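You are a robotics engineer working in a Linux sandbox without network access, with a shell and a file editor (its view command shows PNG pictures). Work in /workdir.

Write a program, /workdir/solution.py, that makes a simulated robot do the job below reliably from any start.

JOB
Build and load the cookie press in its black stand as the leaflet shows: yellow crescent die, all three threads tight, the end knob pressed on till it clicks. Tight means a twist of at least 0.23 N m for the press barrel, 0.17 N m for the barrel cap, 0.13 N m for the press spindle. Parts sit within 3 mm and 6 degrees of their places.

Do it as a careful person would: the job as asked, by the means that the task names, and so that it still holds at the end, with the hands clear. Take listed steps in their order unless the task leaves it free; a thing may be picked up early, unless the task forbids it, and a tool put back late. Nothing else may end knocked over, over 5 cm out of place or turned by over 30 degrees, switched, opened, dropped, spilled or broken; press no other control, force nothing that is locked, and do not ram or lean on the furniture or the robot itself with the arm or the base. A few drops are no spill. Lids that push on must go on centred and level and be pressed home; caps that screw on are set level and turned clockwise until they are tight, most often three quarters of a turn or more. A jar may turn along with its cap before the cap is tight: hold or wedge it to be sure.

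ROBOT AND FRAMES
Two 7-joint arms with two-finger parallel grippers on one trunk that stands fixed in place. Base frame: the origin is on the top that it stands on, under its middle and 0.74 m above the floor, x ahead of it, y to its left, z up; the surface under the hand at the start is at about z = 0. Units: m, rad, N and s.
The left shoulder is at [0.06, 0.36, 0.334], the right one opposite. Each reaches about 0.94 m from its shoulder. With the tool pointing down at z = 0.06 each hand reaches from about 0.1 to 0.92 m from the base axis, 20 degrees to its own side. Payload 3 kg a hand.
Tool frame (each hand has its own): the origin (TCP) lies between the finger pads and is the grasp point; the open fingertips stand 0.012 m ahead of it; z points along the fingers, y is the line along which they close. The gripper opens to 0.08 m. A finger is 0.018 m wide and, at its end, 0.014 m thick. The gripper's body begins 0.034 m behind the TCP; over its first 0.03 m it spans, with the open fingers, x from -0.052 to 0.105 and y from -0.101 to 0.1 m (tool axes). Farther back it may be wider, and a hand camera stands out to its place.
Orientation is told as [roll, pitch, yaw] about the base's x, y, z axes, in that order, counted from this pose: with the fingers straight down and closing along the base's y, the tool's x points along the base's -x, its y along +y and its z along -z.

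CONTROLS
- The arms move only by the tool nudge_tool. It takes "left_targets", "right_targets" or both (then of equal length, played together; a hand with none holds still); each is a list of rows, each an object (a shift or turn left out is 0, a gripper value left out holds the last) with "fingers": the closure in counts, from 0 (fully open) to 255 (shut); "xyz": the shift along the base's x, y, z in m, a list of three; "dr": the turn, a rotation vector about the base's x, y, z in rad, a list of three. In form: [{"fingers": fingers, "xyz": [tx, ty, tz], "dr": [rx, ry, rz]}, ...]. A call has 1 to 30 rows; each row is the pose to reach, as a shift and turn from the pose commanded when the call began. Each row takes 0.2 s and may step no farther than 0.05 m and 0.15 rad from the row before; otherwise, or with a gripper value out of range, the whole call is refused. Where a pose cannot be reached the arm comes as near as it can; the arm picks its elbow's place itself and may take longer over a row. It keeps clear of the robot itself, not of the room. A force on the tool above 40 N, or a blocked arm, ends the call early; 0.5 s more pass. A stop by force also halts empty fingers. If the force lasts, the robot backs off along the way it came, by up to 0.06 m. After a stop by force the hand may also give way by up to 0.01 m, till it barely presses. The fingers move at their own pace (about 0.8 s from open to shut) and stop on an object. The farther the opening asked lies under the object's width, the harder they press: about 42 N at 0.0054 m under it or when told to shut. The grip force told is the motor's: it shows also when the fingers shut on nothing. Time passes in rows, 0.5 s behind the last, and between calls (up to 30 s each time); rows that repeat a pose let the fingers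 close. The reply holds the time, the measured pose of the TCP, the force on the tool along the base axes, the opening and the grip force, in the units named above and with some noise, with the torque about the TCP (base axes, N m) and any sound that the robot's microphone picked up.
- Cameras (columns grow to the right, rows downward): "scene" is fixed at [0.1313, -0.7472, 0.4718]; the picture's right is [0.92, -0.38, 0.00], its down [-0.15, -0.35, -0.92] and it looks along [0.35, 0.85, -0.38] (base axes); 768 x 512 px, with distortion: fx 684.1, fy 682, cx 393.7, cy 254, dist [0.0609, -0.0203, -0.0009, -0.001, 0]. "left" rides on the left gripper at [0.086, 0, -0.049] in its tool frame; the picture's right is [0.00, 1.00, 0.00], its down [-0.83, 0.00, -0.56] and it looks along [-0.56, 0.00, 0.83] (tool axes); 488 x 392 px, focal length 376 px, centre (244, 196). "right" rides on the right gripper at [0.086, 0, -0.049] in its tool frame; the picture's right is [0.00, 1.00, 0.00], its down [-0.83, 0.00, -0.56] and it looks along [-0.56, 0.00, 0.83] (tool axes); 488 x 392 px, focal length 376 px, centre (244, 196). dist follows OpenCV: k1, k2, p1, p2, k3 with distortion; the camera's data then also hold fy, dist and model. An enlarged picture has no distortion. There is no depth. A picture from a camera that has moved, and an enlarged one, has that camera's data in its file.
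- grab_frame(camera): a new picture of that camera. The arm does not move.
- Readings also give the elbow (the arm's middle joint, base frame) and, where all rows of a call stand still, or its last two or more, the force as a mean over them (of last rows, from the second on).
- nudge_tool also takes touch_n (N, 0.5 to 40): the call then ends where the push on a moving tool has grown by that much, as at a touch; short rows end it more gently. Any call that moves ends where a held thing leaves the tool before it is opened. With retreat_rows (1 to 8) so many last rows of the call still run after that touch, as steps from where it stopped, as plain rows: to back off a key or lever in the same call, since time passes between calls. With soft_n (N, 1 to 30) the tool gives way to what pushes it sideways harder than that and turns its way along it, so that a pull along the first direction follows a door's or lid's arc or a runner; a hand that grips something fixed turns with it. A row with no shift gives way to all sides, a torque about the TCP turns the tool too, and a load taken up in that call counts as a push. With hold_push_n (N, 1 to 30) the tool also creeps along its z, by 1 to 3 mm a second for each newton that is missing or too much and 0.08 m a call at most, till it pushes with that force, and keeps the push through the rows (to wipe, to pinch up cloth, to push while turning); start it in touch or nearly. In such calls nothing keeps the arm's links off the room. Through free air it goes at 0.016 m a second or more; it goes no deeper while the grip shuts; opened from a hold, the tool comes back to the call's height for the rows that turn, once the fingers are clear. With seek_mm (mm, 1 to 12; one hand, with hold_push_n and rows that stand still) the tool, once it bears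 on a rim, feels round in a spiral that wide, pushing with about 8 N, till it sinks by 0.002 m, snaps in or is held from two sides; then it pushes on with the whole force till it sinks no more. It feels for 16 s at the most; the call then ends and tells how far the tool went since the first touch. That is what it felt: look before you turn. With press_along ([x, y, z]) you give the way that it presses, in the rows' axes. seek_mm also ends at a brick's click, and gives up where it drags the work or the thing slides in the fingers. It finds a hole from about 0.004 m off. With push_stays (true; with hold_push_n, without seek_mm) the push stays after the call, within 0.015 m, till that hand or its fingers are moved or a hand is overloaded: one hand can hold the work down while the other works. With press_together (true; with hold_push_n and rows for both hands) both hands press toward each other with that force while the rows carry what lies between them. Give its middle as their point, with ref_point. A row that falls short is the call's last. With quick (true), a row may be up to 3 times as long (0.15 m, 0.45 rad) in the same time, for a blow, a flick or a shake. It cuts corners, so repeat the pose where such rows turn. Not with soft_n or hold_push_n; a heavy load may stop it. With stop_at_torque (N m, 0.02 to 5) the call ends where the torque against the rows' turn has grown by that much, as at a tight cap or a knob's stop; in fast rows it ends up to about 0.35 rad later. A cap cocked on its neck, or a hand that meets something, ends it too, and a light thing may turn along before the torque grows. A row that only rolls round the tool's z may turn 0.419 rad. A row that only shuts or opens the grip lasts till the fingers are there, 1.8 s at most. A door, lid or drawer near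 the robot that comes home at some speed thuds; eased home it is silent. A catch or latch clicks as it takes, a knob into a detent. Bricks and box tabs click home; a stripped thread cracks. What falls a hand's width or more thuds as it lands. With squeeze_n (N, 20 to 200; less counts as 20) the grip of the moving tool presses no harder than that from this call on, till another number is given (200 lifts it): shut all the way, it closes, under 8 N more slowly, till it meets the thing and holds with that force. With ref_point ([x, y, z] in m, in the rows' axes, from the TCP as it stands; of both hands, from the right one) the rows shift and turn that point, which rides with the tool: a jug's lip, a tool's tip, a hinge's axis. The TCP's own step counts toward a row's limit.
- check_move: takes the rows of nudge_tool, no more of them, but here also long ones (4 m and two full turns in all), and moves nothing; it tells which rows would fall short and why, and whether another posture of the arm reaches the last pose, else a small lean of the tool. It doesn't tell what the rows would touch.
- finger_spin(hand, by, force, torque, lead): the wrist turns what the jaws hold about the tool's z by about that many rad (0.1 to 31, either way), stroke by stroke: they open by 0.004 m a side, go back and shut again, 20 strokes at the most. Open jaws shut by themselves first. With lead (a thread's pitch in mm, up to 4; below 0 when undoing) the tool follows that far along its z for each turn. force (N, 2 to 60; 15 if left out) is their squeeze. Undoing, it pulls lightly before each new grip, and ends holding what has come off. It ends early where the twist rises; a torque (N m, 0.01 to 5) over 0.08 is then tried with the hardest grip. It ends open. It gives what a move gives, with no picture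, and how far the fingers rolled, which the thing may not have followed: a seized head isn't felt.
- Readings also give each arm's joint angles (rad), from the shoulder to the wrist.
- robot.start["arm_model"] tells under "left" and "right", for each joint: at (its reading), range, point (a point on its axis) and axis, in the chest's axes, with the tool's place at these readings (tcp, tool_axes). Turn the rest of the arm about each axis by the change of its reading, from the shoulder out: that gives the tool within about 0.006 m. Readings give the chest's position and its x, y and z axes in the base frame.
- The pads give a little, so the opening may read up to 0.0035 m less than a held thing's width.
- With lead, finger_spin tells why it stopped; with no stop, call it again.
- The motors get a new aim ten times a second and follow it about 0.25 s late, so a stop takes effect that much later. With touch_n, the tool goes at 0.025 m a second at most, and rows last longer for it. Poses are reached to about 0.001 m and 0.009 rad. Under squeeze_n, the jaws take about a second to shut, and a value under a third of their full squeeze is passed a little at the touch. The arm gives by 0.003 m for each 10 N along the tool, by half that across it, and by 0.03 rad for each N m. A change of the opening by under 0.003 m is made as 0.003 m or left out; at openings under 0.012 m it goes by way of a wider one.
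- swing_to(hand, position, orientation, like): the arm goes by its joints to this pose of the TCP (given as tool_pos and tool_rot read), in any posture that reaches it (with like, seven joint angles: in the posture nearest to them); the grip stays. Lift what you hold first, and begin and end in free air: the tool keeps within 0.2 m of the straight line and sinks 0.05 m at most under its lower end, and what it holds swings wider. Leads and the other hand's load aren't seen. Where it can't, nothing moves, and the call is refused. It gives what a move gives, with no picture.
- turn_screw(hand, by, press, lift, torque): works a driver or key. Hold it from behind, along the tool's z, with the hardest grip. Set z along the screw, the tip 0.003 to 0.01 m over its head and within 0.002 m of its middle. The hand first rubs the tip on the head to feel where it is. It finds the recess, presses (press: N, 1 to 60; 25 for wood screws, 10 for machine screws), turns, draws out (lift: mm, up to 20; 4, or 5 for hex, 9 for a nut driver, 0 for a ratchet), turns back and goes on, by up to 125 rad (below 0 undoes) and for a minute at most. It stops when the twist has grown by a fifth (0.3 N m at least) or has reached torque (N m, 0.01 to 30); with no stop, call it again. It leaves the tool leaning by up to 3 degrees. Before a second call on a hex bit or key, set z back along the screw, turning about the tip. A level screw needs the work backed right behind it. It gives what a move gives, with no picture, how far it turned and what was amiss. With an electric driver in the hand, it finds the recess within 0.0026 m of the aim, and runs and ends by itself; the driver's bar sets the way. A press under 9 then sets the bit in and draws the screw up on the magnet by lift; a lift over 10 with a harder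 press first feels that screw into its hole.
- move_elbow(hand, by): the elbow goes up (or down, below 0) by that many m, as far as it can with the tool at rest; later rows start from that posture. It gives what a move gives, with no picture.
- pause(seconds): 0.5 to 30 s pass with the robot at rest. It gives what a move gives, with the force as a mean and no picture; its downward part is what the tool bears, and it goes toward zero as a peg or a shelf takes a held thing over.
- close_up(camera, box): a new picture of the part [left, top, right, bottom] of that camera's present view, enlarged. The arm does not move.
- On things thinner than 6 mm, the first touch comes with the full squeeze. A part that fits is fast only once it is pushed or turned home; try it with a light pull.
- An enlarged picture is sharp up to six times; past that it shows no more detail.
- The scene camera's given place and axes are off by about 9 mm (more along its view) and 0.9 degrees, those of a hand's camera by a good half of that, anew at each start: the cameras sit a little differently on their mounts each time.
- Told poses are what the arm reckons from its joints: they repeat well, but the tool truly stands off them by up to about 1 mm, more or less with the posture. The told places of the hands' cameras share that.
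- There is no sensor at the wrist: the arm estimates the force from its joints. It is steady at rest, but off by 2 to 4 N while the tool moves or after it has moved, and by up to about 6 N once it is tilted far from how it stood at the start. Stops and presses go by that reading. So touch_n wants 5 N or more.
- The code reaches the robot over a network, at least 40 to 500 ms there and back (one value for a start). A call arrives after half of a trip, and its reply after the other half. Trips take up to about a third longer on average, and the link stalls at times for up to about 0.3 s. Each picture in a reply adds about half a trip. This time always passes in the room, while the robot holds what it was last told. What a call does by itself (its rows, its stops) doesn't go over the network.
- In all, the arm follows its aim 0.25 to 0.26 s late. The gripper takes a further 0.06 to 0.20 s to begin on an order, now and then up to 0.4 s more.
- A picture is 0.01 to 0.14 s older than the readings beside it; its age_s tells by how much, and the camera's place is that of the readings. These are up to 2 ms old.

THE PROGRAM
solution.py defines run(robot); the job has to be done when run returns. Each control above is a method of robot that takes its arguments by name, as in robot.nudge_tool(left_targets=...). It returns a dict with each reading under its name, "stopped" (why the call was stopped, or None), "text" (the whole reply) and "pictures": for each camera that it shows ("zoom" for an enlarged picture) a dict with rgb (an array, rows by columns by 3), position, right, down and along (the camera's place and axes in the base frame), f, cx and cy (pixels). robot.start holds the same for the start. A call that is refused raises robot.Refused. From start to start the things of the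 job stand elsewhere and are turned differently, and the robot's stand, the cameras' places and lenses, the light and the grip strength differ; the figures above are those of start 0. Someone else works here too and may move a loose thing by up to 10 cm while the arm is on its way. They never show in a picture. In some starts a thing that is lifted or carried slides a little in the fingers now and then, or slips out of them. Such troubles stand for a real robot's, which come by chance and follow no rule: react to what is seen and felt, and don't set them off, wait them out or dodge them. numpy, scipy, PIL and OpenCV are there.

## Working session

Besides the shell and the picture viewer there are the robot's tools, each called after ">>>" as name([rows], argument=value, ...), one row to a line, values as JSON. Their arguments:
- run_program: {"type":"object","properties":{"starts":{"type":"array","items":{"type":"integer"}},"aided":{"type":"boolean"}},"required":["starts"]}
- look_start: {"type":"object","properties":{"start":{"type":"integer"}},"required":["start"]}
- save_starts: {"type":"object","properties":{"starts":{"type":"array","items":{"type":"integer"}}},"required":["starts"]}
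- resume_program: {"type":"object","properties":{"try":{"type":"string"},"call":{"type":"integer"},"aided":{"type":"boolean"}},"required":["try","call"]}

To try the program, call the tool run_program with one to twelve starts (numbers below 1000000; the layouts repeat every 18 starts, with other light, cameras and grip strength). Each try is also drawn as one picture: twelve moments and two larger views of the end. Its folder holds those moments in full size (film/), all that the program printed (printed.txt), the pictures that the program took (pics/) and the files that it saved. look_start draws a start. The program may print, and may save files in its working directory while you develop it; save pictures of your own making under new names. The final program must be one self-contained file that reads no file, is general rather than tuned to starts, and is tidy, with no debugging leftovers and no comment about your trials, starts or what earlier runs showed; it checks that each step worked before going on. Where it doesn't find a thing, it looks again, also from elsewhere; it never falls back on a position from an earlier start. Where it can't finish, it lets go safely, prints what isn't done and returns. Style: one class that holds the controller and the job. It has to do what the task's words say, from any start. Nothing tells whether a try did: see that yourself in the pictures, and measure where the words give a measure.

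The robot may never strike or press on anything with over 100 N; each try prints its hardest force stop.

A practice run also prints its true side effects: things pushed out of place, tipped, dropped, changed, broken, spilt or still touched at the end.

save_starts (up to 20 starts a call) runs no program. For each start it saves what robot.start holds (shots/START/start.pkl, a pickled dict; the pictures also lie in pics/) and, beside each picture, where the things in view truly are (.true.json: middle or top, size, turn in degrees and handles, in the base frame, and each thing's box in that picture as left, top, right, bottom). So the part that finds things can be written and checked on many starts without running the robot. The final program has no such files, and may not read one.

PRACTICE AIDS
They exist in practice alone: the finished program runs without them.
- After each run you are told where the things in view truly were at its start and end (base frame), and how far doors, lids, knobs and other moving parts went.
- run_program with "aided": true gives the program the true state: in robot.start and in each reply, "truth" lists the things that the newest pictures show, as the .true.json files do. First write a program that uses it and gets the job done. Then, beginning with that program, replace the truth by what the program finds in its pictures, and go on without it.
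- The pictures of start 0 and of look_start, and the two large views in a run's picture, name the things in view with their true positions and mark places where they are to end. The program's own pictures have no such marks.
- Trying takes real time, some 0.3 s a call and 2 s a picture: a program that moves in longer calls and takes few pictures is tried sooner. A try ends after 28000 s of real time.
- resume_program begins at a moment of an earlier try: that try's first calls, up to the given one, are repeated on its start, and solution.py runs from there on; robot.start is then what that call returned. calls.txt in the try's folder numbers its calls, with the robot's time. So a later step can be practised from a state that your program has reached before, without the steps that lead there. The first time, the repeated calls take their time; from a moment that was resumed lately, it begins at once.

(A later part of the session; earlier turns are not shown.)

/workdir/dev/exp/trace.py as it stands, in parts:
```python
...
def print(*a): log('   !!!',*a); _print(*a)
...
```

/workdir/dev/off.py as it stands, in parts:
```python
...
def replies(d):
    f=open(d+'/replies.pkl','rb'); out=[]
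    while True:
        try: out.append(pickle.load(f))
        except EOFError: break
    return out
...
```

```bash
cd /workdir; cut -c1-260 runs/018_start7/log.txt
```

```text
  41   48 calibrate left [0.3297 -0.0198 0.0000 t0.0 y-0.1] 
  54   66 calibrate right [0.3299 -0.0200 0.0000 t0.0 y-0.1] 
  54   66 map_table 12 views; missing []; leaflets ['[0.5000 0.0540 0.0000 t0.0 y6.0]', '[0.5360 0.6700 0.0000 t0.0 y0.0]'] (10s)
  64   96 study ring mid [0.3725 0.1229 0.0174] t0.0 y-146.8 true [0.373, 0.123, 0.018] t0 y-27.0 share 0.69 
  70  110 approach right tool [0.3725 0.1229 0.0285 t0.0 y-56.8] grip [-0.0 0.0 21.0 | 0.0 0.0 -90.0] direct True 
          last look: shift [-0.1 -0.8  0.1] share 0.75
          last look: shift [0.2 0.2 0.1] share 0.79
  81  118 glide right goal [0.3727 0.1222 0.0287 t0.3 y-56.7] at [0.3725 0.1227 0.0281 t0.5 y-56.6]  F[0.4, 1.0, 0.6] 
  85  124 pick open 0.0556 force 30.0 grip [0.5 0.0 20.5 | -0.2 0.0 -89.9] 
  91  129 check_grip [0.6 0.1 20.2 | -0.6 -0.1 -89.8] mid [ 0.3302 -0.02    0.0343] true [0.33, -0.02, 0.035] t0 y-30.0 share 0.58 
  95  134 glide right goal [0.3297 -0.0195 0.0222 t0.6 y-59.9] at [0.3299 -0.0197 0.0262 t0.2 y-59.5] row's line, as far along as the tool got F[1.2, 1.3, 1.0] 
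 102  144 study ring mid [ 0.33   -0.02    0.0158] t1.2 y-149.9 true [0.33, -0.02, 0.016] t0 y-30.0 share 0.70 
 108  157 study die mid [0.2686 0.2172 0.0178] t0.0 y14.3 true [0.268, 0.217, 0.018] t0 y-98.0 share 0.76 
 110  160 approach right tool [0.2686 0.2172 0.0253 t0.0 y-150.7] grip [0.0 0.0 9.5 | 0.0 0.0 15.0] direct True 
          last look: shift [-0.3 -0.2 -0.1] share 0.89
          last look: shift [ 0.2  0.3 -0. ] share 0.88
 122  169 glide right goal [0.2685 0.2174 0.0252 t0.3 y-150.7] at [0.2681 0.2178 0.0249 t0.4 y-150.4]  F[0.7, 0.5, 0.4] 
 126  175 pick open 0.0429 force 30.1 grip [0.0 0.0 10.0 | -0.0 0.0 15.3] 
 132  181 check_grip [-0.1 0.0 9.8 | 0.1 -0.0 15.3] mid [ 0.3286 -0.02    0.0407] true [0.329, -0.02, 0.041] t1 y-113.0 share 0.88 
 136  184 glide right goal [0.3297 -0.0199 0.0395 t0.1 y-164.8] at [0.3301 -0.0198 0.0400 t0.5 y-164.8]  F[1.9, 0.6, 0.4] 
 143  196 study die mid [ 0.3291 -0.0185  0.0213] t4.2 y-0.2 true [0.33, -0.019, 0.011] t0 y-113.0 share 0.76 
 145  200 approach right tool [0.3294 -0.0180 0.0287 t4.2 y-25.0] grip [0.0 -0.0 9.5 | 0.0 -0.0 155.1] direct True 
          last look: shift [ 0.5 -0.   0. ] share 0.51
          last look: shift [ 0.4 -0.6 -0. ] share 0.63
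 157  208 glide right goal [0.3303 -0.0187 0.0287 t4.1 y-25.0] at [0.3310 -0.0174 0.0402 t4.2 y-25.0] row's line, as far along as the tool got F[1.2, 1.6, 0.9] 
   !!! the fingers met something on their way to the die
 163  217 study die mid [ 0.331  -0.0184  0.011 ] t4.1 y-0.1 true [0.331, -0.019, 0.011] t0 y-114.0 share 0.62 
 169  230 study barrel mid [0.365  0.2885 0.0552] t0.0 y-0.0 true [0.365, 0.289, 0.056] t0 y-98.0 share 0.43 
 171  234 approach right tool [0.3650 0.2885 0.0882 t0.0 y165.0] grip [0.0 0.0 80.0 | 0.0 0.0 -15.0] direct True 
          last look: shift [0.3 0.3 0.2] share 0.53
          last look: shift [-0.5  0.2  0. ] share 0.53
 183  243 glide right goal [0.3645 0.2890 0.0885 t0.2 y165.0] at [0.3640 0.2892 0.0884 t0.3 y165.0]  F[1.6, 1.3, 0.7] 
 187  249 pick open 0.0456 force 29.9 grip [-0.5 0.0 80.0 | -0.1 -0.0 -15.0] 
 193  256 check_grip [-0.0 0.3 79.9 | -0.5 -0.2 -15.0] mid [ 0.3298 -0.0202  0.085 ] true [0.331, -0.02, 0.085] t0 y-98.0 share 0.42 
 197  260 glide right goal [0.3291 -0.0198 0.0954 t0.5 y164.9] at [0.3290 -0.0198 0.0994 t0.6 y165.0] row's line, as far along as the tool got F[0.2, 1.6, 1.1] 
 199  325 call [0.3290 -0.0198 0.0954 t0.2 y124.2] fingers rolled: 16.406 / strokes: 6 
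 200  352 call [0.3297 -0.0208 0.0946 t0.1 y-167.1] fingers rolled: 2.269 / strokes: 3 / stopped: the twist at the wrist rose to the torque asked for 
 206  361 study barrel mid [ 0.3298 -0.0202  0.0604] t0.8 y-14.4 true [0.33, -0.02, 0.06] t0 y-119.0 share 0.43 
 212  375 study dough mid [0.4438 0.2007 0.0169] t89.7 y-97.1 true [0.443, 0.201, 0.017] t91 y82.0 share 0.64 
 214  386 approach right tool [0.4312 0.2022 0.0239 t9.7 y173.1] grip [-36.4 0.0 13.4 | 56.4 0.0 95.4] direct False 
          last look: shift [ 0.   0.2 -0. ] share 0.74
          last look: shift [ 0.1 -0.1  0.1] share 0.79
 226  394 glide right goal [0.4313 0.2023 0.0240 t9.6 y173.1] at [0.4312 0.2023 0.0234 t9.5 y173.2]  F[1.8, 0.8, 2.1] 
 230  400 pick open 0.0308 force 2.4 grip [-36.6 0.0 12.7 | 56.4 0.0 95.3] 
 234  406 check_grip [-35.2 -0.0 16.1 | 55.2 -0.0 98.2] mid [0.3397 0.1968 0.0759] true [0.339, 0.197, 0.076] t174 y-14.0 share 0.56 
 238  410 glide right goal [0.3420 0.1926 0.0463 t70.1 y120.0] at [0.3420 0.1927 0.0484 t70.0 y119.4] row's line, as far along as the tool got F[-1.2, 1.3, -0.2] 
 240  414 put_down done 
 246  424 study dough mid [0.3406 0.1939 0.0334] t0.0 y167.6 true [0.341, 0.194, 0.034] t180 y-13.0 share 0.63 
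 248  428 approach right tool [0.3406 0.1939 0.0519 t0.0 y17.6] grip [0.0 0.0 44.0 | 0.0 0.0 30.0] direct True 
          last look: shift [-0.  -0.1 -0. ] share 0.73
          last look: shift [-0.1 -0.1 -0. ] share 0.72
 260  437 glide right goal [0.3405 0.1937 0.0518 t0.0 y17.6] at [0.3407 0.1935 0.0521 t0.2 y17.6]  F[1.4, 1.8, 1.0] 
 264  443 pick open 0.0308 force 3.1 grip [0.1 0.0 44.2 | -0.3 0.0 30.1] 
 270  448 check_grip [-5.6 -0.2 48.4 | 6.6 0.2 30.2] mid [ 0.327  -0.0197  0.1417] true [0.33, -0.02, 0.147] t180 y-31.0 share 0.33 
 274  456 glide right goal [0.3298 -0.0200 0.1226 t6.6 y-0.0] at [0.3294 -0.0200 0.1220 t6.6 y-0.1]  F[0.5, 0.9, 1.6] 
 281  465 study dough mid [ 0.3316 -0.0195  0.0402] t2.7 y149.9 true [0.333, -0.02, 0.039] t180 y-30.0 share 0.47 
 290  484 study piston mid [ 0.3032 -0.0853  0.0237] t17.1 y-159.2 true [0.303, -0.085, 0.024] t17 y95.0 share 0.78 
 292  492 approach left tool [0.3050 -0.0828 0.0424 t17.2 y116.2] grip [-16.0 -0.0 34.7 | 28.6 0.0 96.9] direct False 
          last look: shift [-0.1  0.  -0. ] share 0.85
          last look: shift [ 0.  0. -0.] share 0.77
 304  501 glide left goal [0.3048 -0.0827 0.0423 t17.2 y116.3] at [0.3048 -0.0828 0.0421 t17.0 y116.4]  F[-0.4, 0.5, 1.1] 
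 307  505 glide left goal [0.3048 -0.0828 0.1022 t17.0 y116.4] at [0.3046 -0.0828 0.0865 t16.9 y116.4] e commanded pose is now the measured one F[1.8, 0.2, -0.6] 
   !!! the piston did not come up: stopped in row 6 (left hand): the held thing left the tool; the commanded pose is now the measured one
 339  544 map_table 12 views; missing []; leaflets ['[0.5000 0.0540 0.0000 t0.0 y6.0]', '[0.5360 0.6700 0.0000 t0.0 y0.0]'] (8s)
 345  561 study piston mid [ 0.2999 -0.0791  0.0229] t13.1 y172.6 true [0.3, -0.079, 0.024] t13 y105.0 share 0.77 
 352  576 approach right tool [0.2975 -0.0747 0.0414 t23.8 y4.6] grip [-10.9 -0.0 37.1 | 19.6 -0.0 7.9] direct True 
          last look: shift [ 0.  -0.6  0. ] share 0.87
          last look: shift [ 0.3  0.2 -0. ] share 0.91
 364  585 glide right goal [0.2978 -0.0751 0.0414 t23.7 y4.6] at [0.2976 -0.0755 0.0417 t23.8 y4.5]  F[0.5, -0.2, 2.1] 
 368  591 pick open 0.0138 force 29.9 grip [-10.6 0.0 37.3 | 19.4 0.0 7.9] 
 375  598 check_grip [-10.8 0.3 37.3 | 19.4 -0.2 7.9] mid [ 0.3296 -0.0201  0.1392] true [0.33, -0.02, 0.14] t0 y51.0 share 0.67 
 377  602 glide right goal [0.3284 -0.0178 0.1239 t19.8 y-52.7] at [0.3285 -0.0180 0.1237 t19.9 y-52.5]  F[1.2, 1.3, -0.1] 
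 384  612 study piston mid [ 0.3302 -0.0202  0.0848] t0.1 y134.2 true [0.33, -0.02, 0.085] t0 y51.0 share 0.81 
 393  631 study cap mid [ 0.4009 -0.1501  0.0228] t0.0 y-14.3 true [0.401, -0.15, 0.023] t0 y58.0 share 0.75 
 395  636 approach left tool [0.4009 -0.1501 0.0258 t0.0 y-179.3] grip [0.0 0.0 18.0 | 0.0 0.0 15.0] direct True 
          last look: shift [-0.   0.2 -0.1] share 0.83
          last look: shift [-0.1 -0.1 -0.1] share 0.86
 405  644 glide left goal [0.4007 -0.1500 0.0255 t0.1 y-179.3] at [0.4007 -0.1504 0.0255 t0.1 y-179.4]  F[1.4, 0.0, -1.8] 
 409  650 pick open 0.0551 force 30.0 grip [-0.1 0.0 18.0 | -0.3 -0.0 15.0] 
 415  655 check_grip [-0.4 0.2 17.7 | -0.2 -0.1 15.0] mid [ 0.3303 -0.0192  0.1344] true [0.33, -0.019, 0.135] t0 y42.0 share 0.77 
 419  659 glide left goal [0.3293 -0.0199 0.1167 t0.2 y164.9] at [0.3291 -0.0201 0.1193 t0.3 y165.1] row's line, as far along as the tool got F[-0.1, -0.1, 1.3] 
 421  734 call [0.3293 -0.0189 0.1134 t0.7 y18.4] fingers rolled: 18.675 / strokes: 8 / stopped: the twist at the wrist rose to the torque asked for 
 427  742 study cap mid [ 0.3299 -0.0198  0.1109] t0.2 y-58.7 true [0.33, -0.02, 0.111] t0 y43.0 share 0.77 
 433  756 study spindle mid [ 0.3599 -0.3101  0.0618] t0.0 y29.3 true [0.36, -0.31, 0.063] t0 y-90.0 share 0.55 
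 435  760 approach left tool [0.3599 -0.3101 0.0926 t0.0 y-165.7] grip [0.0 -0.0 85.0 | 0.0 0.0 -15.0] direct True 
          last look: shift [0.1 0.2 0. ] share 0.64
          last look: shift [-0.1 -0.2  0. ] share 0.67
 447  769 glide left goal [0.3597 -0.3101 0.0926 t0.0 y-165.7] at [0.3598 -0.3100 0.0923 t0.4 y-165.7]  F[-0.2, -0.4, -0.5] 
 451  775 pick open 0.0224 force 29.7 grip [0.4 0.0 84.8 | -0.2 -0.0 -15.1] 
 457  781 check_grip [-1.0 0.3 84.8 | 0.6 -0.2 -15.1] mid [ 0.3298 -0.02    0.192 ] true [0.329, -0.02, 0.193] t0 y-90.0 share 0.79 
 461  786 glide left goal [0.3297 -0.0200 0.1948 t0.6 y-165.2] at [0.3297 -0.0203 0.1973 t0.7 y-165.4] row's line, as far along as the tool got F[-0.1, 0.3, 1.5] 
 463  852 call [0.3303 -0.0200 0.1894 t0.5 y-55.8] fingers rolled: 20.071 / strokes: 7 
 464  912 call [0.3296 -0.0211 0.1860 t0.8 y40.2] fingers rolled: 10.577 / strokes: 6 / stopped: the twist at the wrist rose to the torque asked for 
 470  920 study spindle mid [ 0.3297 -0.02    0.1589] t0.0 y58.5 true [0.33, -0.02, 0.16] t0 y179.0 share 0.67 
 476  928 study handle mid [ 0.2438 -0.2682  0.0148] t0.0 y64.4 true [0.244, -0.268, 0.015] t0 y64.0 share 0.63 
 478  933 approach left tool [0.2438 -0.2682 0.0218 t0.0 y64.4] grip [-0.0 0.0 14.0 | 0.0 0.0 180.0] direct True 
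          last look: shift [ 0.2 -0.1  0. ] share 0.62
          last look: shift [ 0.2 -0.   0. ] share 0.65
 490  942 glide left goal [0.2441 -0.2683 0.0219 t0.1 y64.3] at [0.2439 -0.2682 0.0218 t0.3 y64.4]  F[-1.1, 0.9, -0.1] 
 494  948 pick open 0.0257 force 30.0 grip [0.0 0.0 14.0 | -0.0 -0.0 -179.8] 
 500  953 check_grip [0.3 0.1 15.0 | 0.3 0.0 -179.8] mid [ 0.3301 -0.0191  0.2335] true [0.33, -0.019, 0.234] t1 y118.0 share 0.63 
 504  960 glide left goal [0.3299 -0.0203 0.2020 t0.3 y118.8] at [0.3303 -0.0204 0.2051 t0.3 y118.6] row's line, as far along as the tool got F[-0.9, -0.8, 1.1] 
 511  970 study handle mid [ 0.3301 -0.0201  0.198 ] t0.3 y118.6 true [0.33, -0.02, 0.198] t0 y119.0 share 0.56 
 517  979 study knob mid [ 0.2185 -0.1675  0.0076] t0.0 y-14.3 true [0.219, -0.167, 0.009] t0 y-179.0 share 0.63 
 519  984 approach left tool [0.2185 -0.1675 0.0156 t0.0 y-179.3] grip [-0.0 0.0 16.0 | 0.0 0.0 15.0] direct True 
          last look: shift [ 0.3  0.1 -0. ] share 0.66
          last look: shift [-0.1  0.1 -0. ] share 0.68
 531  993 glide left goal [0.2187 -0.1673 0.0156 t0.0 y-179.3] at [0.2190 -0.1673 0.0156 t0.0 y-179.7]  F[0.0, 0.5, -0.3] 
 535  998 pick open 0.0192 force 30.1 grip [0.2 0.0 16.2 | 0.0 -0.0 14.6] 
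 542 1005 check_grip [0.2 0.0 16.1 | -0.0 -0.0 14.6] mid [ 0.3301 -0.0192  0.2352] true [0.33, -0.019, 0.236] t0 y-153.0 share 0.66 
 546 1010 glide left goal [0.3300 -0.0199 0.2186 t0.0 y-165.5] at [0.3303 -0.0202 0.2222 t0.1 y-165.2] row's line, as far along as the tool got F[0.0, 1.2, 1.8] 
 548 1014 press {} at [0.3303 -0.0206 0.2201 t0.3 y-165.3] heard: snap 
 554 1022 study knob mid [ 0.3297 -0.02    0.2133] t1.2 y-28.7 true [0.33, -0.02, 0.214] t0 y-152.0 share 0.67 
```

View /workdir/runs/018_start7/film.png

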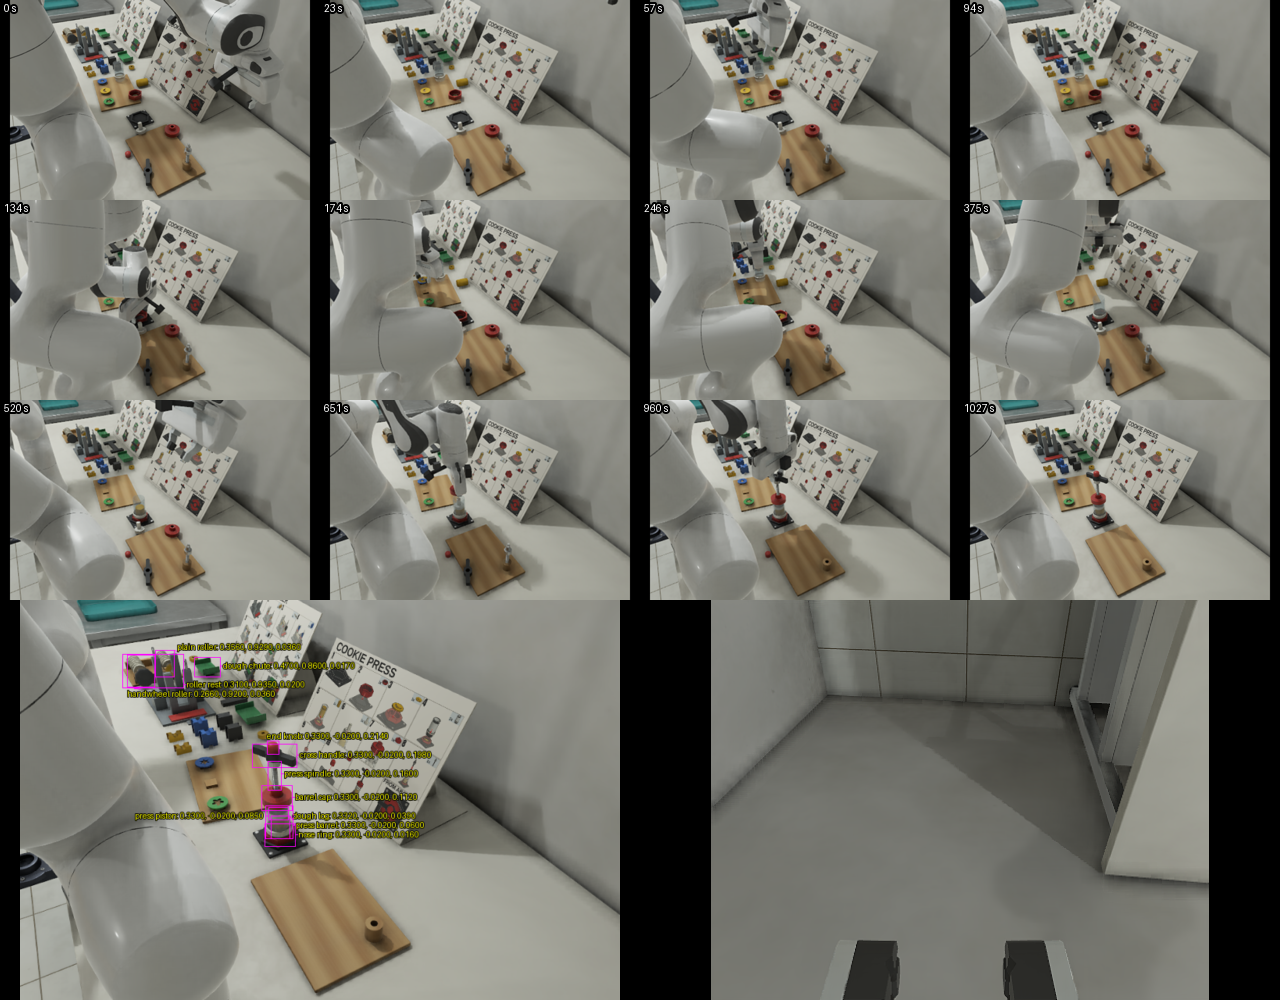

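```bash
cd /workdir; grep -v "last look" runs/018_start3/log.txt | cut -c1-230 | sed -n 1,75p
```

```text
  43   51 calibrate left [0.2796 -0.0697 0.0000 t0.0 y-0.1] 
  58   76 calibrate right [0.2799 -0.0701 0.0000 t0.0 y-0.1] 
  58   76 map_table 12 views; missing []; leaflets ['[0.4240 0.0140 0.0000 t0.0 y6.0]', '[0.4880 0.6200 0.0000 t0.0 y0.0]'] (10s)
  69  106 study ring mid [0.3439 0.008  0.0092] t0.0 y130.3 true [0.344, 0.008, 0.01] t0 y130.0 share 0.65 
  71  110 approach left tool [0.3439 0.0080 0.0203 t0.0 y160.3] grip [0.0 -0.0 21.0 | 0.0 0.0 -150.0] direct True 
  83  119 glide left goal [0.3433 0.0083 0.0203 t0.3 y160.3] at [0.3431 0.0088 0.0204 t0.4 y160.3]  F[1.0, 0.6, 0.4] 
  87  125 pick open 0.0554 force 29.1 grip [-0.5 0.0 21.1 | -0.1 -0.0 -150.0] 
  93  131 check_grip [-0.9 0.0 21.2 | 0.3 0.0 -149.9] mid [ 0.2795 -0.0703  0.0344] true [0.28, -0.07, 0.035] t0 y90.0 share 0.62 
  97  135 glide left goal [0.2793 -0.0692 0.0232 t0.3 y120.0] at [0.2795 -0.0696 0.0266 t0.6 y119.9] row's line, as far along as the tool got F[0.7, 0.8, 2.8] 
 104  145 study ring mid [ 0.2792 -0.0692  0.0154] t1.2 y89.7 true [0.28, -0.069, 0.016] t0 y90.0 share 0.67 
 114  160 study die mid [0.1848 0.13   0.0177] t0.0 y74.1 true [0.185, 0.13, 0.018] t0 y-94.0 share 0.81 
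 116  166 approach right tool [0.1848 0.1300 0.0252 t0.0 y-120.9] grip [0.0 0.0 9.5 | 0.0 0.0 -15.0] direct True 
 128  176 glide right goal [0.1851 0.1300 0.0250 t0.3 y-120.9] at [0.1848 0.1300 0.0241 t0.2 y-121.0]  F[1.2, -1.5, -0.6] 
 132  182 pick open 0.0433 force 28.2 grip [-0.0 0.0 8.7 | -0.4 -0.0 -15.1] 
 138  187 check_grip [-0.1 -0.1 8.1 | -0.7 -0.1 -15.1] mid [ 0.2801 -0.0704  0.0405] true [0.28, -0.07, 0.04] t0 y-138.0 share 0.86 
 142  190 glide right goal [0.2796 -0.0698 0.0396 t0.7 y-165.1] at [0.2795 -0.0694 0.0394 t0.6 y-165.0]  F[1.0, -1.2, -0.5] 
 153  210 study die mid [ 0.2784 -0.0694  0.0105] t0.7 y29.9 true [0.279, -0.07, 0.011] t0 y-138.0 share 0.75 
 164  234 study barrel mid [0.2754 0.2091 0.0552] t0.0 y14.3 true [0.275, 0.209, 0.056] t0 y-94.0 share 0.39 
 166  239 approach right tool [0.2754 0.2091 0.0882 t0.0 y59.3] grip [0.0 0.0 80.0 | 0.0 0.0 -135.0] direct True 
 178  248 glide right goal [0.2756 0.2096 0.0885 t0.2 y59.3] at [0.2760 0.2089 0.0883 t0.1 y59.4]  F[0.4, -0.4, 0.7] 
 181  252 glide right goal [0.2760 0.2089 0.1484 t0.0 y59.4] at [0.2760 0.2086 0.1319 t0.0 y59.4] e commanded pose is now the measured one F[1.4, -0.1, 1.0] 
   !!! the barrel did not come up: stopped in row 6 (right hand): the held thing left the tool; the commanded pose is now the measured one
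 209  288 map_table 12 views; missing []; leaflets ['[0.4240 0.0140 0.0000 t0.0 y6.0]', '[0.4880 0.6200 0.0000 t0.0 y0.0]'] (8s)
 218  316 study barrel mid [0.2734 0.2101 0.0553] t0.0 y17.9 true [0.273, 0.21, 0.056] t0 y-96.0 share 0.40 
 220  320 approach right tool [0.2734 0.2101 0.0883 t0.0 y62.9] grip [0.0 -0.0 80.0 | 0.0 0.0 -135.0] direct True 
 232  330 glide right goal [0.2734 0.2107 0.0885 t0.2 y62.9] at [0.2732 0.2104 0.0882 t0.3 y62.8]  F[0.7, -1.1, 0.7] 
 236  336 pick open 0.0452 force 29.1 grip [0.5 0.0 79.7 | 0.0 -0.0 -134.6] 
 243  343 check_grip [1.2 1.0 79.2 | -0.6 -0.6 -134.6] mid [ 0.28   -0.0699  0.086 ] true [0.279, -0.07, 0.085] t1 y-113.0 share 0.42 
 247  348 glide right goal [0.2794 -0.0700 0.0947 t0.8 y45.3] at [0.2800 -0.0695 0.0991 t0.8 y45.5] row's line, as far along as the tool got F[0.7, -0.3, 1.3] 
 249  428 call [0.2806 -0.0700 0.0960 t0.4 y-116.8] fingers rolled: 19.426 / strokes: 8 / stopped: the twist at the wrist rose to the torque asked for 
 258  444 study barrel mid [ 0.2796 -0.0701  0.0606] t0.3 y-14.4 true [0.28, -0.07, 0.06] t0 y-130.0 share 0.41 
 268  466 study dough mid [0.31   0.1426 0.0334] t0.0 y0.0 true [0.31, 0.143, 0.034] t0 y176.0 share 0.61 
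 270  471 approach right tool [0.3100 0.1426 0.0519 t0.0 y30.0] grip [0.0 0.0 44.0 | 0.0 0.0 -150.0] direct True 
 282  480 glide right goal [0.3100 0.1427 0.0518 t0.1 y30.0] at [0.3101 0.1432 0.0526 t0.4 y29.8]  F[-0.8, -0.7, 0.2] 
   !!! the fingers missed the dough
 293  496 study dough mid [0.3106 0.1434 0.0327] t0.0 y-0.0 true [0.311, 0.144, 0.034] t0 y-178.0 share 0.46 
 295  500 approach right tool [0.3106 0.1434 0.0512 t0.0 y-165.0] grip [0.0 0.0 44.0 | 0.0 0.0 15.0] direct True 
 307  509 glide right goal [0.3126 0.1434 0.0511 t0.0 y-165.0] at [0.3122 0.1425 0.0519 t0.3 y-164.9]  F[-0.3, -0.6, 0.5] 
 311  516 pick open 0.0296 force 1.0 grip [-0.6 0.0 44.9 | -0.0 0.0 15.1] 
   !!! the dough has slipped out
 343  552 map_table 12 views; missing []; leaflets ['[0.4240 0.0140 0.0000 t0.0 y6.0]', '[0.4880 0.6200 0.0000 t0.0 y0.0]'] (8s)
 353  574 study dough unknown true [0.277, 0.382, 0.133] t12 y-41.0 share 0.23 
 362  590 study dough unknown true [0.342, -0.818, 0.417] t7 y170.0 share 0.38 
 390  624 map_table 12 views; missing []; leaflets ['[0.4240 0.0140 0.0000 t0.0 y6.0]', '[0.4880 0.6200 0.0000 t0.0 y0.0]'] (8s)
 398  643 study dough unknown true [0.342, -0.82, 0.415] t7 y170.0 share 0.30 
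 404  656 study dough unknown true [0.342, -0.82, 0.415] t7 y170.0 share 0.40 
 433  692 map_table 12 views; missing []; leaflets ['[0.4240 0.0140 0.0000 t0.0 y6.0]', '[0.4880 0.6200 0.0000 t0.0 y0.0]'] (9s)
 445  724 study dough unknown true [0.343, -0.819, 0.416] t7 y170.0 share 0.16 
   !!! the dough was not found
 452  735 study dough unknown true [0.343, -0.819, 0.416] t7 y170.0 share 0.44 
 481  770 map_table 12 views; missing []; leaflets ['[0.4240 0.0140 0.0000 t0.0 y6.0]', '[0.4880 0.6200 0.0000 t0.0 y0.0]'] (8s)
 491  790 study dough unknown true [0.277, 0.382, 0.132] t13 y-41.0 share 0.25 
 500  807 study dough unknown true [0.342, -0.82, 0.415] t7 y170.0 share 0.39 
 528  842 map_table 12 views; missing []; leaflets ['[0.4240 0.0140 0.0000 t0.0 y6.0]', '[0.4880 0.6200 0.0000 t0.0 y0.0]'] (9s)
 538  871 study dough unknown true [0.424, 0.353, 0.163] t5 y50.0 share 0.20 
 547  890 study dough unknown true [0.343, -0.819, 0.416] t7 y170.0 share 0.41 
 575  926 map_table 12 views; missing []; leaflets ['[0.4240 0.0140 0.0000 t0.0 y6.0]', '[0.4880 0.6200 0.0000 t0.0 y0.0]'] (8s)
 587  959 study dough unknown true [0.342, -0.818, 0.416] t7 y170.0 share 0.16 
   !!! the dough was not found
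 594  970 study dough unknown true [0.342, -0.818, 0.416] t7 y170.0 share 0.42 
 623 1003 map_table 12 views; missing []; leaflets ['[0.4240 0.0140 0.0000 t0.0 y6.0]', '[0.4880 0.6200 0.0000 t0.0 y0.0]'] (8s)
 636 1037 study dough unknown true [0.343, -0.82, 0.416] t7 y170.0 share 0.16 
 641 1046 study dough unknown true [0.343, -0.82, 0.416] t7 y170.0 share 0.41 
 670 1080 map_table 12 views; missing []; leaflets ['[0.4240 0.0140 0.0000 t0.0 y6.0]', '[0.4880 0.6200 0.0000 t0.0 y0.0]'] (8s)
 683 1114 study dough unknown true [0.344, -0.819, 0.416] t7 y170.0 share 0.19 
 688 1122 study dough unknown true [0.344, -0.819, 0.416] t7 y170.0 share 0.42 
 717 1156 map_table 12 views; missing []; leaflets ['[0.4240 0.0140 0.0000 t0.0 y6.0]', '[0.4880 0.6200 0.0000 t0.0 y0.0]'] (8s)
 729 1186 study dough unknown true [0.343, -0.82, 0.415] t8 y170.0 share 0.16 
   !!! the dough was not found
 736 1197 study dough unknown true [0.343, -0.82, 0.415] t8 y170.0 share 0.44 
 765 1232 map_table 12 views; missing ['spindle']; leaflets ['[0.4240 0.0140 0.0000 t0.0 y6.0]', '[0.4880 0.6200 0.0000 t0.0 y0.0]'] (8s)
 775 1260 study dough unknown true [0.279, 0.313, 0.13] t13 y-41.0 share 0.19 
 784 1275 study dough mid [ 0.2802 -0.0675  0.0284] t84.8 y-2.0 true [0.343, -0.82, 0.416] t8 y170.0 share 0.42 
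 790 1291 approach right tool [0.2824 -0.0494 0.0360 t46.5 y-76.4] grip [23.8 -0.0 37.8 | -36.8 0.0 101.5] direct False 
 800 1299 glide right goal [0.2826 -0.0516 0.0360 t46.6 y-76.2] at [0.2829 -0.0475 0.0393 t46.5 y-76.1] row's line, as far along as the tool got F[-0.8, 0.2, 1.9] 
```

```bash
cd /workdir; grep -v "last look" runs/018_start0/log.txt | cut -c1-230 | sed -n 4,70p; echo; grep -E "study die|!!!|die " runs/018_start2/log.txt | cut -c1-200
```

```text
  55   86 study ring mid [0.3851 0.1986 0.0166] t13.0 y89.2 true [0.386, 0.198, 0.017] t14 y-91.0 share 0.70 
  57   91 approach right tool [0.3876 0.1990 0.0274 t13.0 y178.7] grip [0.0 0.0 21.0 | 0.0 0.0 -90.0] direct True 
  66   98 glide right goal [0.3876 0.1992 0.0273 t12.8 y178.6] at [0.3872 0.1985 0.0271 t12.9 y178.6]  F[-1.3, -0.4, 1.0] 
  70  104 pick open 0.0554 force 27.7 grip [-0.4 0.0 20.8 | 0.1 0.0 -90.0] 
  76  110 check_grip [-0.7 0.1 20.8 | 0.4 0.0 -89.9] mid [0.3306 0.0801 0.0339] true [0.331, 0.08, 0.034] t1 y-90.0 share 0.60 
  80  115 glide right goal [0.3295 0.0802 0.0228 t0.4 y-179.9] at [0.3299 0.0801 0.0268 t0.2 y-179.9] row's line, as far along as the tool got F[-0.8, -1.2, 0.5] 
  87  125 study ring mid [0.3299 0.0799 0.0156] t1.3 y90.0 true [0.33, 0.08, 0.016] t0 y-90.0 share 0.70 
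  93  136 study die mid [0.2358 0.2686 0.0178] t0.0 y-28.7 true [0.236, 0.268, 0.018] t0 y-80.0 share 0.82 
REFUSED swing_to it found no way there; nothing moved
  96  145 travel no way right 
  99  150 approach right tool [0.2367 0.2678 0.0252 t10.0 y-43.7] grip [0.4 -0.0 9.5 | -9.9 0.0 164.8] direct True 
 111  160 glide right goal [0.2362 0.2680 0.0252 t9.9 y-43.7] at [0.2365 0.2684 0.0250 t10.0 y-43.7]  F[-1.8, 0.3, 1.4] 
 115  166 pick open 0.0432 force 25.1 grip [0.3 0.0 9.2 | -10.0 -0.0 164.7] 
 123  174 check_grip [0.4 0.0 9.5 | -10.0 0.1 164.7] mid [0.3304 0.0799 0.0405] true [0.332, 0.08, 0.041] t0 y-22.0 share 0.87 
 127  177 glide right goal [0.3313 0.0807 0.0409 t10.0 y14.9] at [0.3308 0.0816 0.0400 t10.0 y14.9]  F[-0.9, -0.6, -0.5] 
 134  187 study die mid [0.3292 0.0792 0.0107] t1.9 y30.0 true [0.33, 0.079, 0.011] t0 y-25.0 share 0.79 
 140  200 study barrel unknown true [0.413, 0.388, 0.025] t93 y-159.0 share 0.09 
 167  232 map_table 12 views; missing []; leaflets ['[0.4740 0.0340 0.0000 t0.0 y9.0]', '[0.5400 0.7720 0.0000 t0.0 y0.0]'] (8s)
 176  258 study barrel mid [0.4123 0.3885 0.0255] t93.3 y24.9 true [0.413, 0.388, 0.025] t93 y-159.0 share 0.37 
 178  264 approach right tool [0.4218 0.3638 0.0308 t15.3 y-65.1] grip [-73.0 0.0 7.0 | 57.3 -0.0 90.0] direct False 
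 190  273 glide right goal [0.4218 0.3628 0.0306 t15.5 y-64.7] at [0.4211 0.3624 0.0303 t15.2 y-64.7]  F[-0.6, -2.1, 1.1] 
 194  279 pick open 0.0445 force 26.4 grip [-73.1 0.0 7.0 | 57.3 0.0 90.0] 
 200  286 check_grip [-73.2 0.2 11.6 | 57.3 -0.1 89.9] mid [ 0.3239 -0.1124  0.0974] true [0.324, -0.111, 0.093] t4 y-136.0 share 0.35 
 204  291 glide right goal [0.3240 -0.1057 0.0801 t80.0 y-90.0] at [0.3240 -0.1054 0.0892 t79.9 y-89.9] row's line, as far along as the tool got F[-3.6, -0.5, -1.7] 
 206  294 put_down done 
 215  311 study barrel unknown true [0.324, -0.108, 0.056] t0 y-136.0 share 0.23 
 243  347 map_table 12 views; missing []; leaflets ['[0.4740 0.0340 0.0000 t0.0 y9.0]', '[0.5400 0.7720 0.0000 t0.0 y0.0]'] (9s)
 249  364 study barrel mid [ 0.3252 -0.1076  0.0557] t0.0 y0.0 true [0.324, -0.108, 0.056] t0 y-136.0 share 0.40 
 251  369 approach left tool [0.3252 -0.1076 0.0887 t0.0 y-30.0] grip [-0.0 0.0 80.0 | 0.0 0.0 150.0] direct True 
 263  378 glide left goal [0.3251 -0.1081 0.0885 t0.2 y-30.0] at [0.3250 -0.1081 0.0891 t0.2 y-30.0]  F[0.4, -0.1, 1.8] 
 267  385 pick open 0.0445 force 25.7 grip [0.2 0.0 80.6 | -0.1 0.0 150.0] 
 273  390 check_grip [-0.4 0.0 85.1 | 0.2 0.0 150.0] mid [0.3297 0.0803 0.0803] true [0.329, 0.08, 0.085] t0 y-105.0 share 0.37 
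 277  396 glide left goal [0.3302 0.0803 0.1006 t0.2 y-0.0] at [0.3302 0.0801 0.1002 t0.3 y-0.1] row's line, as far along as the tool got F[2.0, -0.4, 1.7] 
 279  462 call [0.3303 0.0800 0.0952 t0.3 y-50.3] fingers rolled: 16.581 / strokes: 6 
 280  489 call [0.3308 0.0805 0.0954 t0.1 y38.3] fingers rolled: 2.461 / strokes: 3 / stopped: the twist at the wrist rose to the torque asked for 
 290  508 study barrel mid [0.3297 0.0806 0.06  ] t0.2 y44.3 true [0.33, 0.08, 0.061] t0 y-120.0 share 0.46 
 296  519 study dough mid [0.3371 0.2765 0.0335] t0.0 y-14.3 true [0.337, 0.276, 0.034] t0 y-172.0 share 0.58 
 298  523 approach right tool [0.3371 0.2765 0.0520 t0.0 y-179.3] grip [0.0 0.0 44.0 | 0.0 0.0 15.0] direct True 
 310  532 glide right goal [0.3371 0.2766 0.0519 t0.1 y-179.3] at [0.3366 0.2770 0.0521 t0.1 y-179.7]  F[-1.6, 0.6, 1.9] 
   !!! the fingers missed the dough
 321  548 study dough mid [0.3369 0.2769 0.0328] t0.0 y0.0 true [0.337, 0.277, 0.034] t0 y-171.0 share 0.45 
 323  553 approach right tool [0.3369 0.2769 0.0513 t0.0 y15.0] grip [0.0 0.0 44.0 | 0.0 0.0 -165.0] direct True 
 335  562 glide right goal [0.3358 0.2761 0.0512 t0.1 y15.0] at [0.3356 0.2759 0.0506 t0.2 y14.9]  F[-1.9, 0.6, -0.5] 
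   !!! the fingers missed the dough
 339  568 travel no way right 
 339  568 travel no way right 
 339  568 travel no way right 
 339  568 travel no way right 
 339  568 travel no way right 
 339  568 travel no way right 
 339  568 travel no way right 
 339  568 travel no way right 
 339  568 travel no way right 
 339  568 travel no way right 
 339  568 travel no way right 
 339  568 travel no way right 
 339  568 travel no way right 
 339  568 travel no way right 
 339  568 travel no way right 
 339  568 travel no way right 
 339  568 travel no way right 
 339  568 travel no way right 
 339  568 travel no way right 
 339  568 travel no way right 
 339  568 travel no way right 
 339  568 travel no way right 
 339  568 travel no way right 

 100  151 study die mid [0.243  0.2937 0.0178] t0.0 y108.4 true [0.243, 0.293, 0.018] t0 y-74.0 share 0.70 
   !!! the fingers missed the die
 142  198 study die mid [0.2432 0.2936 0.0177] t0.0 y79.8 true [0.243, 0.293, 0.018] t0 y-74.0 share 0.71 
 188  250 study die mid [0.3299 0.0811 0.0106] t1.6 y31.4 true [0.33, 0.081, 0.011] t0 y-94.0 share 0.79 
```

```bash
cd /workdir; cat > dev/rep.py <<'E'
import pickle,sys,numpy as np
def load(run):
    f=open(f'/workdir/runs/{run}/replies.pkl','rb'); R=[]
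    while True:
        try: R.append(pickle.load(f))
        except EOFError: return R
if __name__=='__main__':
    R=load(sys.argv[1]); name=sys.argv[2]
    for rng in sys.argv[3:]:
        a,b=map(int,rng.split('-'))
        for i in range(a,min(b+1,len(R))):
            n,k,r=R[i]
            if isinstance(r,str): print(i,n,r); continue
            h=k.get('hand') or k.get('camera') or ('left' if 'left_targets' in k else 'right' if 'right_targets' in k else h)
            rows=k.get(h+'_targets',[{}])
            t=[t for t in r.get('truth',[]) if name in t['name']]
            print(i,n,h,rows[-1].get('fingers',''),{a:b for a,b in k.items() if a in('squeeze_n','touch_n','hold_push_n')},r.get('clock'),r.get(h+'_tool_pos'),r.get(h+'_opening'),r.get(h+'_grip_force'),r.get(h+'_wrist_force'),(r.get('stopped') or '')[:70],[(x['centre'],x.get('tilt')) for x in t])
        print()
E
python3 dev/rep.py 018_start3 dough 282-285 307-318;python3 dev/rep.py 018_start0 dough 310-313 335-340; python3 dev/rep.py 018_start7 dough 226-231 260-264; grep -n "dough" runs/018_start2/log.txt | cut -c1-150; python3 dev/rep.py 018_start2 crescent 112-135 | cut -c1-200
```

```text
282 nudge_tool right  {'touch_n': 7} 479.9 [0.3101, 0.1432, 0.0526] 0.0484 0.0 [-0.8, -0.7, 0.2]  [([0.31, 0.143, 0.034], 0)]
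283 nudge_tool right 159 {} 481.4 [0.3098, 0.1434, 0.0528] 0.0246 14.8 [-0.6, -0.8, 1.1] stopped in row 3 (right hand): the held thing left the tool; the comma [([0.311, 0.144, 0.034], 0)]
284 pause right  {} 482.4 [0.3098, 0.1434, 0.0525] 0.0304 0.3 [-0.7, -0.4, 0.3]  [([0.311, 0.144, 0.034], 0)]
285 pause right  {} 483.5 [0.3098, 0.1434, 0.0525] 0.0304 0.2 [-0.6, -0.4, 0.3]  [([0.311, 0.144, 0.034], 0)]

307 nudge_tool right  {'touch_n': 7} 509.4 [0.3122, 0.1425, 0.0519] 0.0484 0.1 [-0.3, -0.6, 0.5]  [([0.311, 0.144, 0.034], 0)]
308 nudge_tool right 159 {} 511.4 [0.3122, 0.1425, 0.052] 0.0296 1.1 [-0.2, -0.6, 0.4] stopped in row 3 (right hand): the held thing left the tool; the comma [([0.311, 0.142, 0.034], 0)]
309 pause right  {} 512.4 [0.3122, 0.1425, 0.052] 0.0296 0.9 [-0.4, -0.3, 0.3]  [([0.311, 0.142, 0.034], 0)]
310 nudge_tool right  {} 514.6 [0.3124, 0.142, 0.1118] 0.0296 1.0 [2.1, 0.6, 0.7]  [([0.311, 0.142, 0.094], 0)]
311 pause right  {} 515.7 [0.3124, 0.1422, 0.1117] 0.0296 1.0 [2.1, 0.8, 0.9]  [([0.311, 0.142, 0.094], 0)]
312 swing_to right  {} 517.7 [0.2795, -0.0704, 0.1827] 0.0296 1.2 [1.0, 0.0, 0.9]  [([0.278, -0.071, 0.165], 0)]
313 nudge_tool right  {} 518.6 [0.2788, -0.0696, 0.1648] 0.0296 1.2 [0.4, -0.9, 0.1]  [([0.277, -0.07, 0.147], 1)]
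314 nudge_tool right  {} 519.4 [0.2796, -0.0703, 0.1648] 0.0296 0.9 [0.8, -0.8, -0.1]  [([0.278, -0.071, 0.147], 0)]
315 nudge_tool right  {} 520.2 [0.2789, -0.0697, 0.1655] 0.0296 0.8 [0.9, 0.0, -0.3]  [([0.277, -0.07, 0.147], 0)]
316 pause right  {} 521.3 [0.279, -0.0699, 0.1651] 0.0296 0.5 [0.7, 0.1, -0.4]  [([0.277, -0.07, 0.147], 0)]
317 pause right  {} 522.4 [0.279, -0.0699, 0.1651] 0.0296 0.8 [0.7, 0.1, -0.2]  [([0.277, -0.07, 0.147], 0)]
318 swing_to right  {} 525.4 [0.4232, -0.441, 0.5115] 0.0296 0.8 [-0.2, 1.4, -0.8]  [([0.412, -0.44, 0.497], 33)]

310 nudge_tool right  {'touch_n': 7} 532.1 [0.3366, 0.277, 0.0521] 0.049 0.0 [-1.6, 0.6, 1.9]  [([0.337, 0.276, 0.034], 0)]
311 nudge_tool right 159 {} 533.6 [0.3366, 0.2773, 0.0528] 0.0269 4.0 [-2.0, 0.4, 1.1] stopped in row 2 (right hand): the held thing left the tool; the comma [([0.337, 0.277, 0.034], 0)]
312 pause right  {} 534.7 [0.3366, 0.2772, 0.0525] 0.0306 0.4 [-2.0, 0.5, 1.1]  [([0.337, 0.277, 0.034], 0)]
313 pause right  {} 535.8 [0.3367, 0.2773, 0.0528] 0.0303 0.4 [-2.0, 0.4, 0.3]  [([0.337, 0.277, 0.034], 0)]

335 nudge_tool right  {'touch_n': 7} 561.7 [0.3356, 0.2759, 0.0506] 0.0486 0.0 [-1.9, 0.6, -0.5]  [([0.337, 0.277, 0.034], 0)]
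336 nudge_tool right 159 {} 563.5 [0.3356, 0.2759, 0.0507] 0.0299 0.5 [-2.0, 0.7, -0.3]  [([0.337, 0.276, 0.034], 0)]
337 pause right  {} 564.6 [0.3356, 0.2759, 0.0507] 0.0299 0.7 [-2.0, 0.6, -0.3]  [([0.337, 0.276, 0.034], 0)]
338 pause right  {} 565.7 [0.3356, 0.2759, 0.0507] 0.0299 1.1 [-2.0, 0.7, -0.2]  [([0.337, 0.276, 0.034], 0)]
339 nudge_tool right  {} 567.7 [0.335, 0.276, 0.1] 0.0299 0.8 [-1.8, 0.3, -1.2]  [([0.337, 0.276, 0.084], 0)]

226 nudge_tool right  {'touch_n': 7} 394.5 [0.4312, 0.2023, 0.0234] 0.0486 0.1 [1.8, 0.8, 2.1]  [([0.443, 0.201, 0.017], 91)]
227 nudge_tool right 159 {} 395.9 [0.4313, 0.2021, 0.0233] 0.0308 3.1 [1.9, 0.8, 2.3]  [([0.443, 0.201, 0.017], 91)]
228 pause right  {} 397.0 [0.4313, 0.2021, 0.0233] 0.0308 3.4 [2.0, 0.6, 2.4]  [([0.443, 0.201, 0.017], 91)]
229 nudge_tool right  {} 399.1 [0.4309, 0.2016, 0.0834] 0.0308 3.2 [0.9, 0.6, 0.9]  [([0.443, 0.201, 0.077], 91)]
230 pause right  {} 400.2 [0.4311, 0.2018, 0.0834] 0.0308 2.4 [0.7, 0.6, 1.0]  [([0.443, 0.201, 0.077], 91)]
231 swing_to right  {} 401.3 [0.431, 0.2018, 0.1238] 0.0308 3.3 [0.3, 0.5, 0.3]  [([0.443, 0.201, 0.116], 94)]

260 nudge_tool right  {'touch_n': 7} 436.9 [0.3407, 0.1935, 0.0521] 0.0486 0.1 [1.4, 1.8, 1.0]  [([0.341, 0.194, 0.034], 180)]
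261 nudge_tool right 159 {} 438.4 [0.3407, 0.1934, 0.052] 0.0308 3.1 [1.3, 2.4, 1.4]  [([0.341, 0.193, 0.034], 180)]
262 pause right  {} 439.5 [0.3407, 0.1934, 0.052] 0.0308 3.1 [1.1, 2.3, 1.5]  [([0.341, 0.193, 0.034], 180)]
263 nudge_tool right  {} 441.6 [0.3405, 0.1929, 0.1121] 0.0308 2.8 [1.5, 1.5, 0.7]  [([0.34, 0.193, 0.094], 180)]
264 pause right  {} 442.7 [0.3404, 0.1929, 0.1117] 0.0308 3.1 [1.5, 1.5, 0.8]  [([0.34, 0.193, 0.094], 180)]

74: 278  482 study dough mid [0.2995 0.3313 0.0331] t0.0 y-28.6 true [0.3, 0.331, 0.034] t0 y92.0 share 0.61 
82: 310  527 study dough mid [0.3312 0.0824 0.0388] t2.3 y-60.0 true [0.331, 0.083, 0.039] t0 y60.0 share 0.48 
112 swing_to it found no way there; nothing moved
113 nudge_tool right 70 {} 163.5 [0.3106, 0.3324, 0.1545] 0.0574 0.0 [0.6, -2.9, 0.0]  [([0.243, 0.293, 0.018], 0)]
114 swing_to it found no way there; nothing moved
115 nudge_tool right 70 {} 165.1 [0.3107, 0.3324, 0.1545] 0.0574 0.0 [0.6, -2.9, 0.1]  [([0.243, 0.293, 0.018], 0)]
116 swing_to it found no way there; nothing moved
117 nudge_tool right 70 {} 166.7 [0.3106, 0.3324, 0.1545] 0.0574 0.0 [0.6, -2.9, 0.0]  [([0.243, 0.293, 0.018], 0)]
118 swing_to right  {} 170.9 [0.2384, 0.2714, 0.1216] 0.0574 0.0 [-0.5, -1.0, 0.4]  [([0.243, 0.293, 0.018], 0)]
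119 swing_to right  {} 172.0 [0.238, 0.2714, 0.081] 0.0574 0.1 [-2.0, 0.4, -0.2]  [([0.243, 0.293, 0.018], 0)]
120 nudge_tool right  {} 172.9 [0.2397, 0.2741, 0.0723] 0.0574 0.1 [-2.6, 0.1, 0.2]  [([0.243, 0.293, 0.018], 0)]
121 nudge_tool right  {} 173.8 [0.2392, 0.2755, 0.072] 0.0574 0.0 [-1.9, 0.0, 0.5]  [([0.243, 0.293, 0.018], 0)]
122 nudge_tool right  {} 174.7 [0.2386, 0.2736, 0.0718] 0.0574 0.0 [-2.5, 1.6, 0.1]  [([0.243, 0.293, 0.018], 0)]
123 close_up right  {} None None None None None  [([0.243, 0.293, 0.018], 0)]
124 nudge_tool right  {} 175.8 [0.2387, 0.2769, 0.0644] 0.0574 0.1 [-1.9, 0.8, -0.2]  [([0.243, 0.293, 0.018], 0)]
125 nudge_tool right  {} 176.7 [0.2389, 0.2768, 0.0647] 0.0574 0.0 [-2.0, 0.8, -0.3]  [([0.243, 0.293, 0.018], 0)]
126 nudge_tool right  {} 177.5 [0.2389, 0.2768, 0.0646] 0.0574 0.1 [-2.0, 0.8, -0.3]  [([0.243, 0.293, 0.018], 0)]
127 close_up right  {} None None None None None  [([0.243, 0.293, 0.018], 0)]
128 nudge_tool right  {} 178.8 [0.2389, 0.2768, 0.0646] 0.0574 0.1 [-2.0, 0.7, -0.3]  [([0.243, 0.293, 0.018], 0)]
129 nudge_tool right  {} 179.7 [0.2389, 0.2768, 0.0646] 0.0574 0.1 [-2.1, 0.7, -0.2]  [([0.243, 0.293, 0.018], 0)]
130 nudge_tool right  {} 180.5 [0.2389, 0.2768, 0.0646] 0.0574 0.0 [-2.0, 0.7, -0.2]  [([0.243, 0.293, 0.018], 0)]
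131 nudge_tool right  {'touch_n': 7} 181.4 [0.2389, 0.2768, 0.0646] 0.0574 0.1 [-1.9, 0.7, -0.3]  [([0.243, 0.293, 0.018], 0)]
132 nudge_tool right 255 {'squeeze_n': 30} 183.3 [0.2389, 0.2768, 0.0646] 0.0 18.0 [-1.9, 0.7, -0.2]  [([0.243, 0.293, 0.018], 0)]
133 pause right  {} 184.6 [0.2389, 0.2768, 0.0646] 0.0 18.0 [-1.9, 0.7, -0.3]  [([0.243, 0.293, 0.018], 0)]
134 pause right  {} 185.7 [0.2389, 0.2768, 0.0646] 0.0 18.2 [-1.9, 0.7, -0.3]  [([0.243, 0.293, 0.018], 0)]
135 nudge_tool right 236 {} 187.2 [0.2389, 0.2768, 0.0645] 0.0061 0.1 [-1.9, 0.6, -0.3]  [([0.243, 0.293, 0.018], 0)]
```

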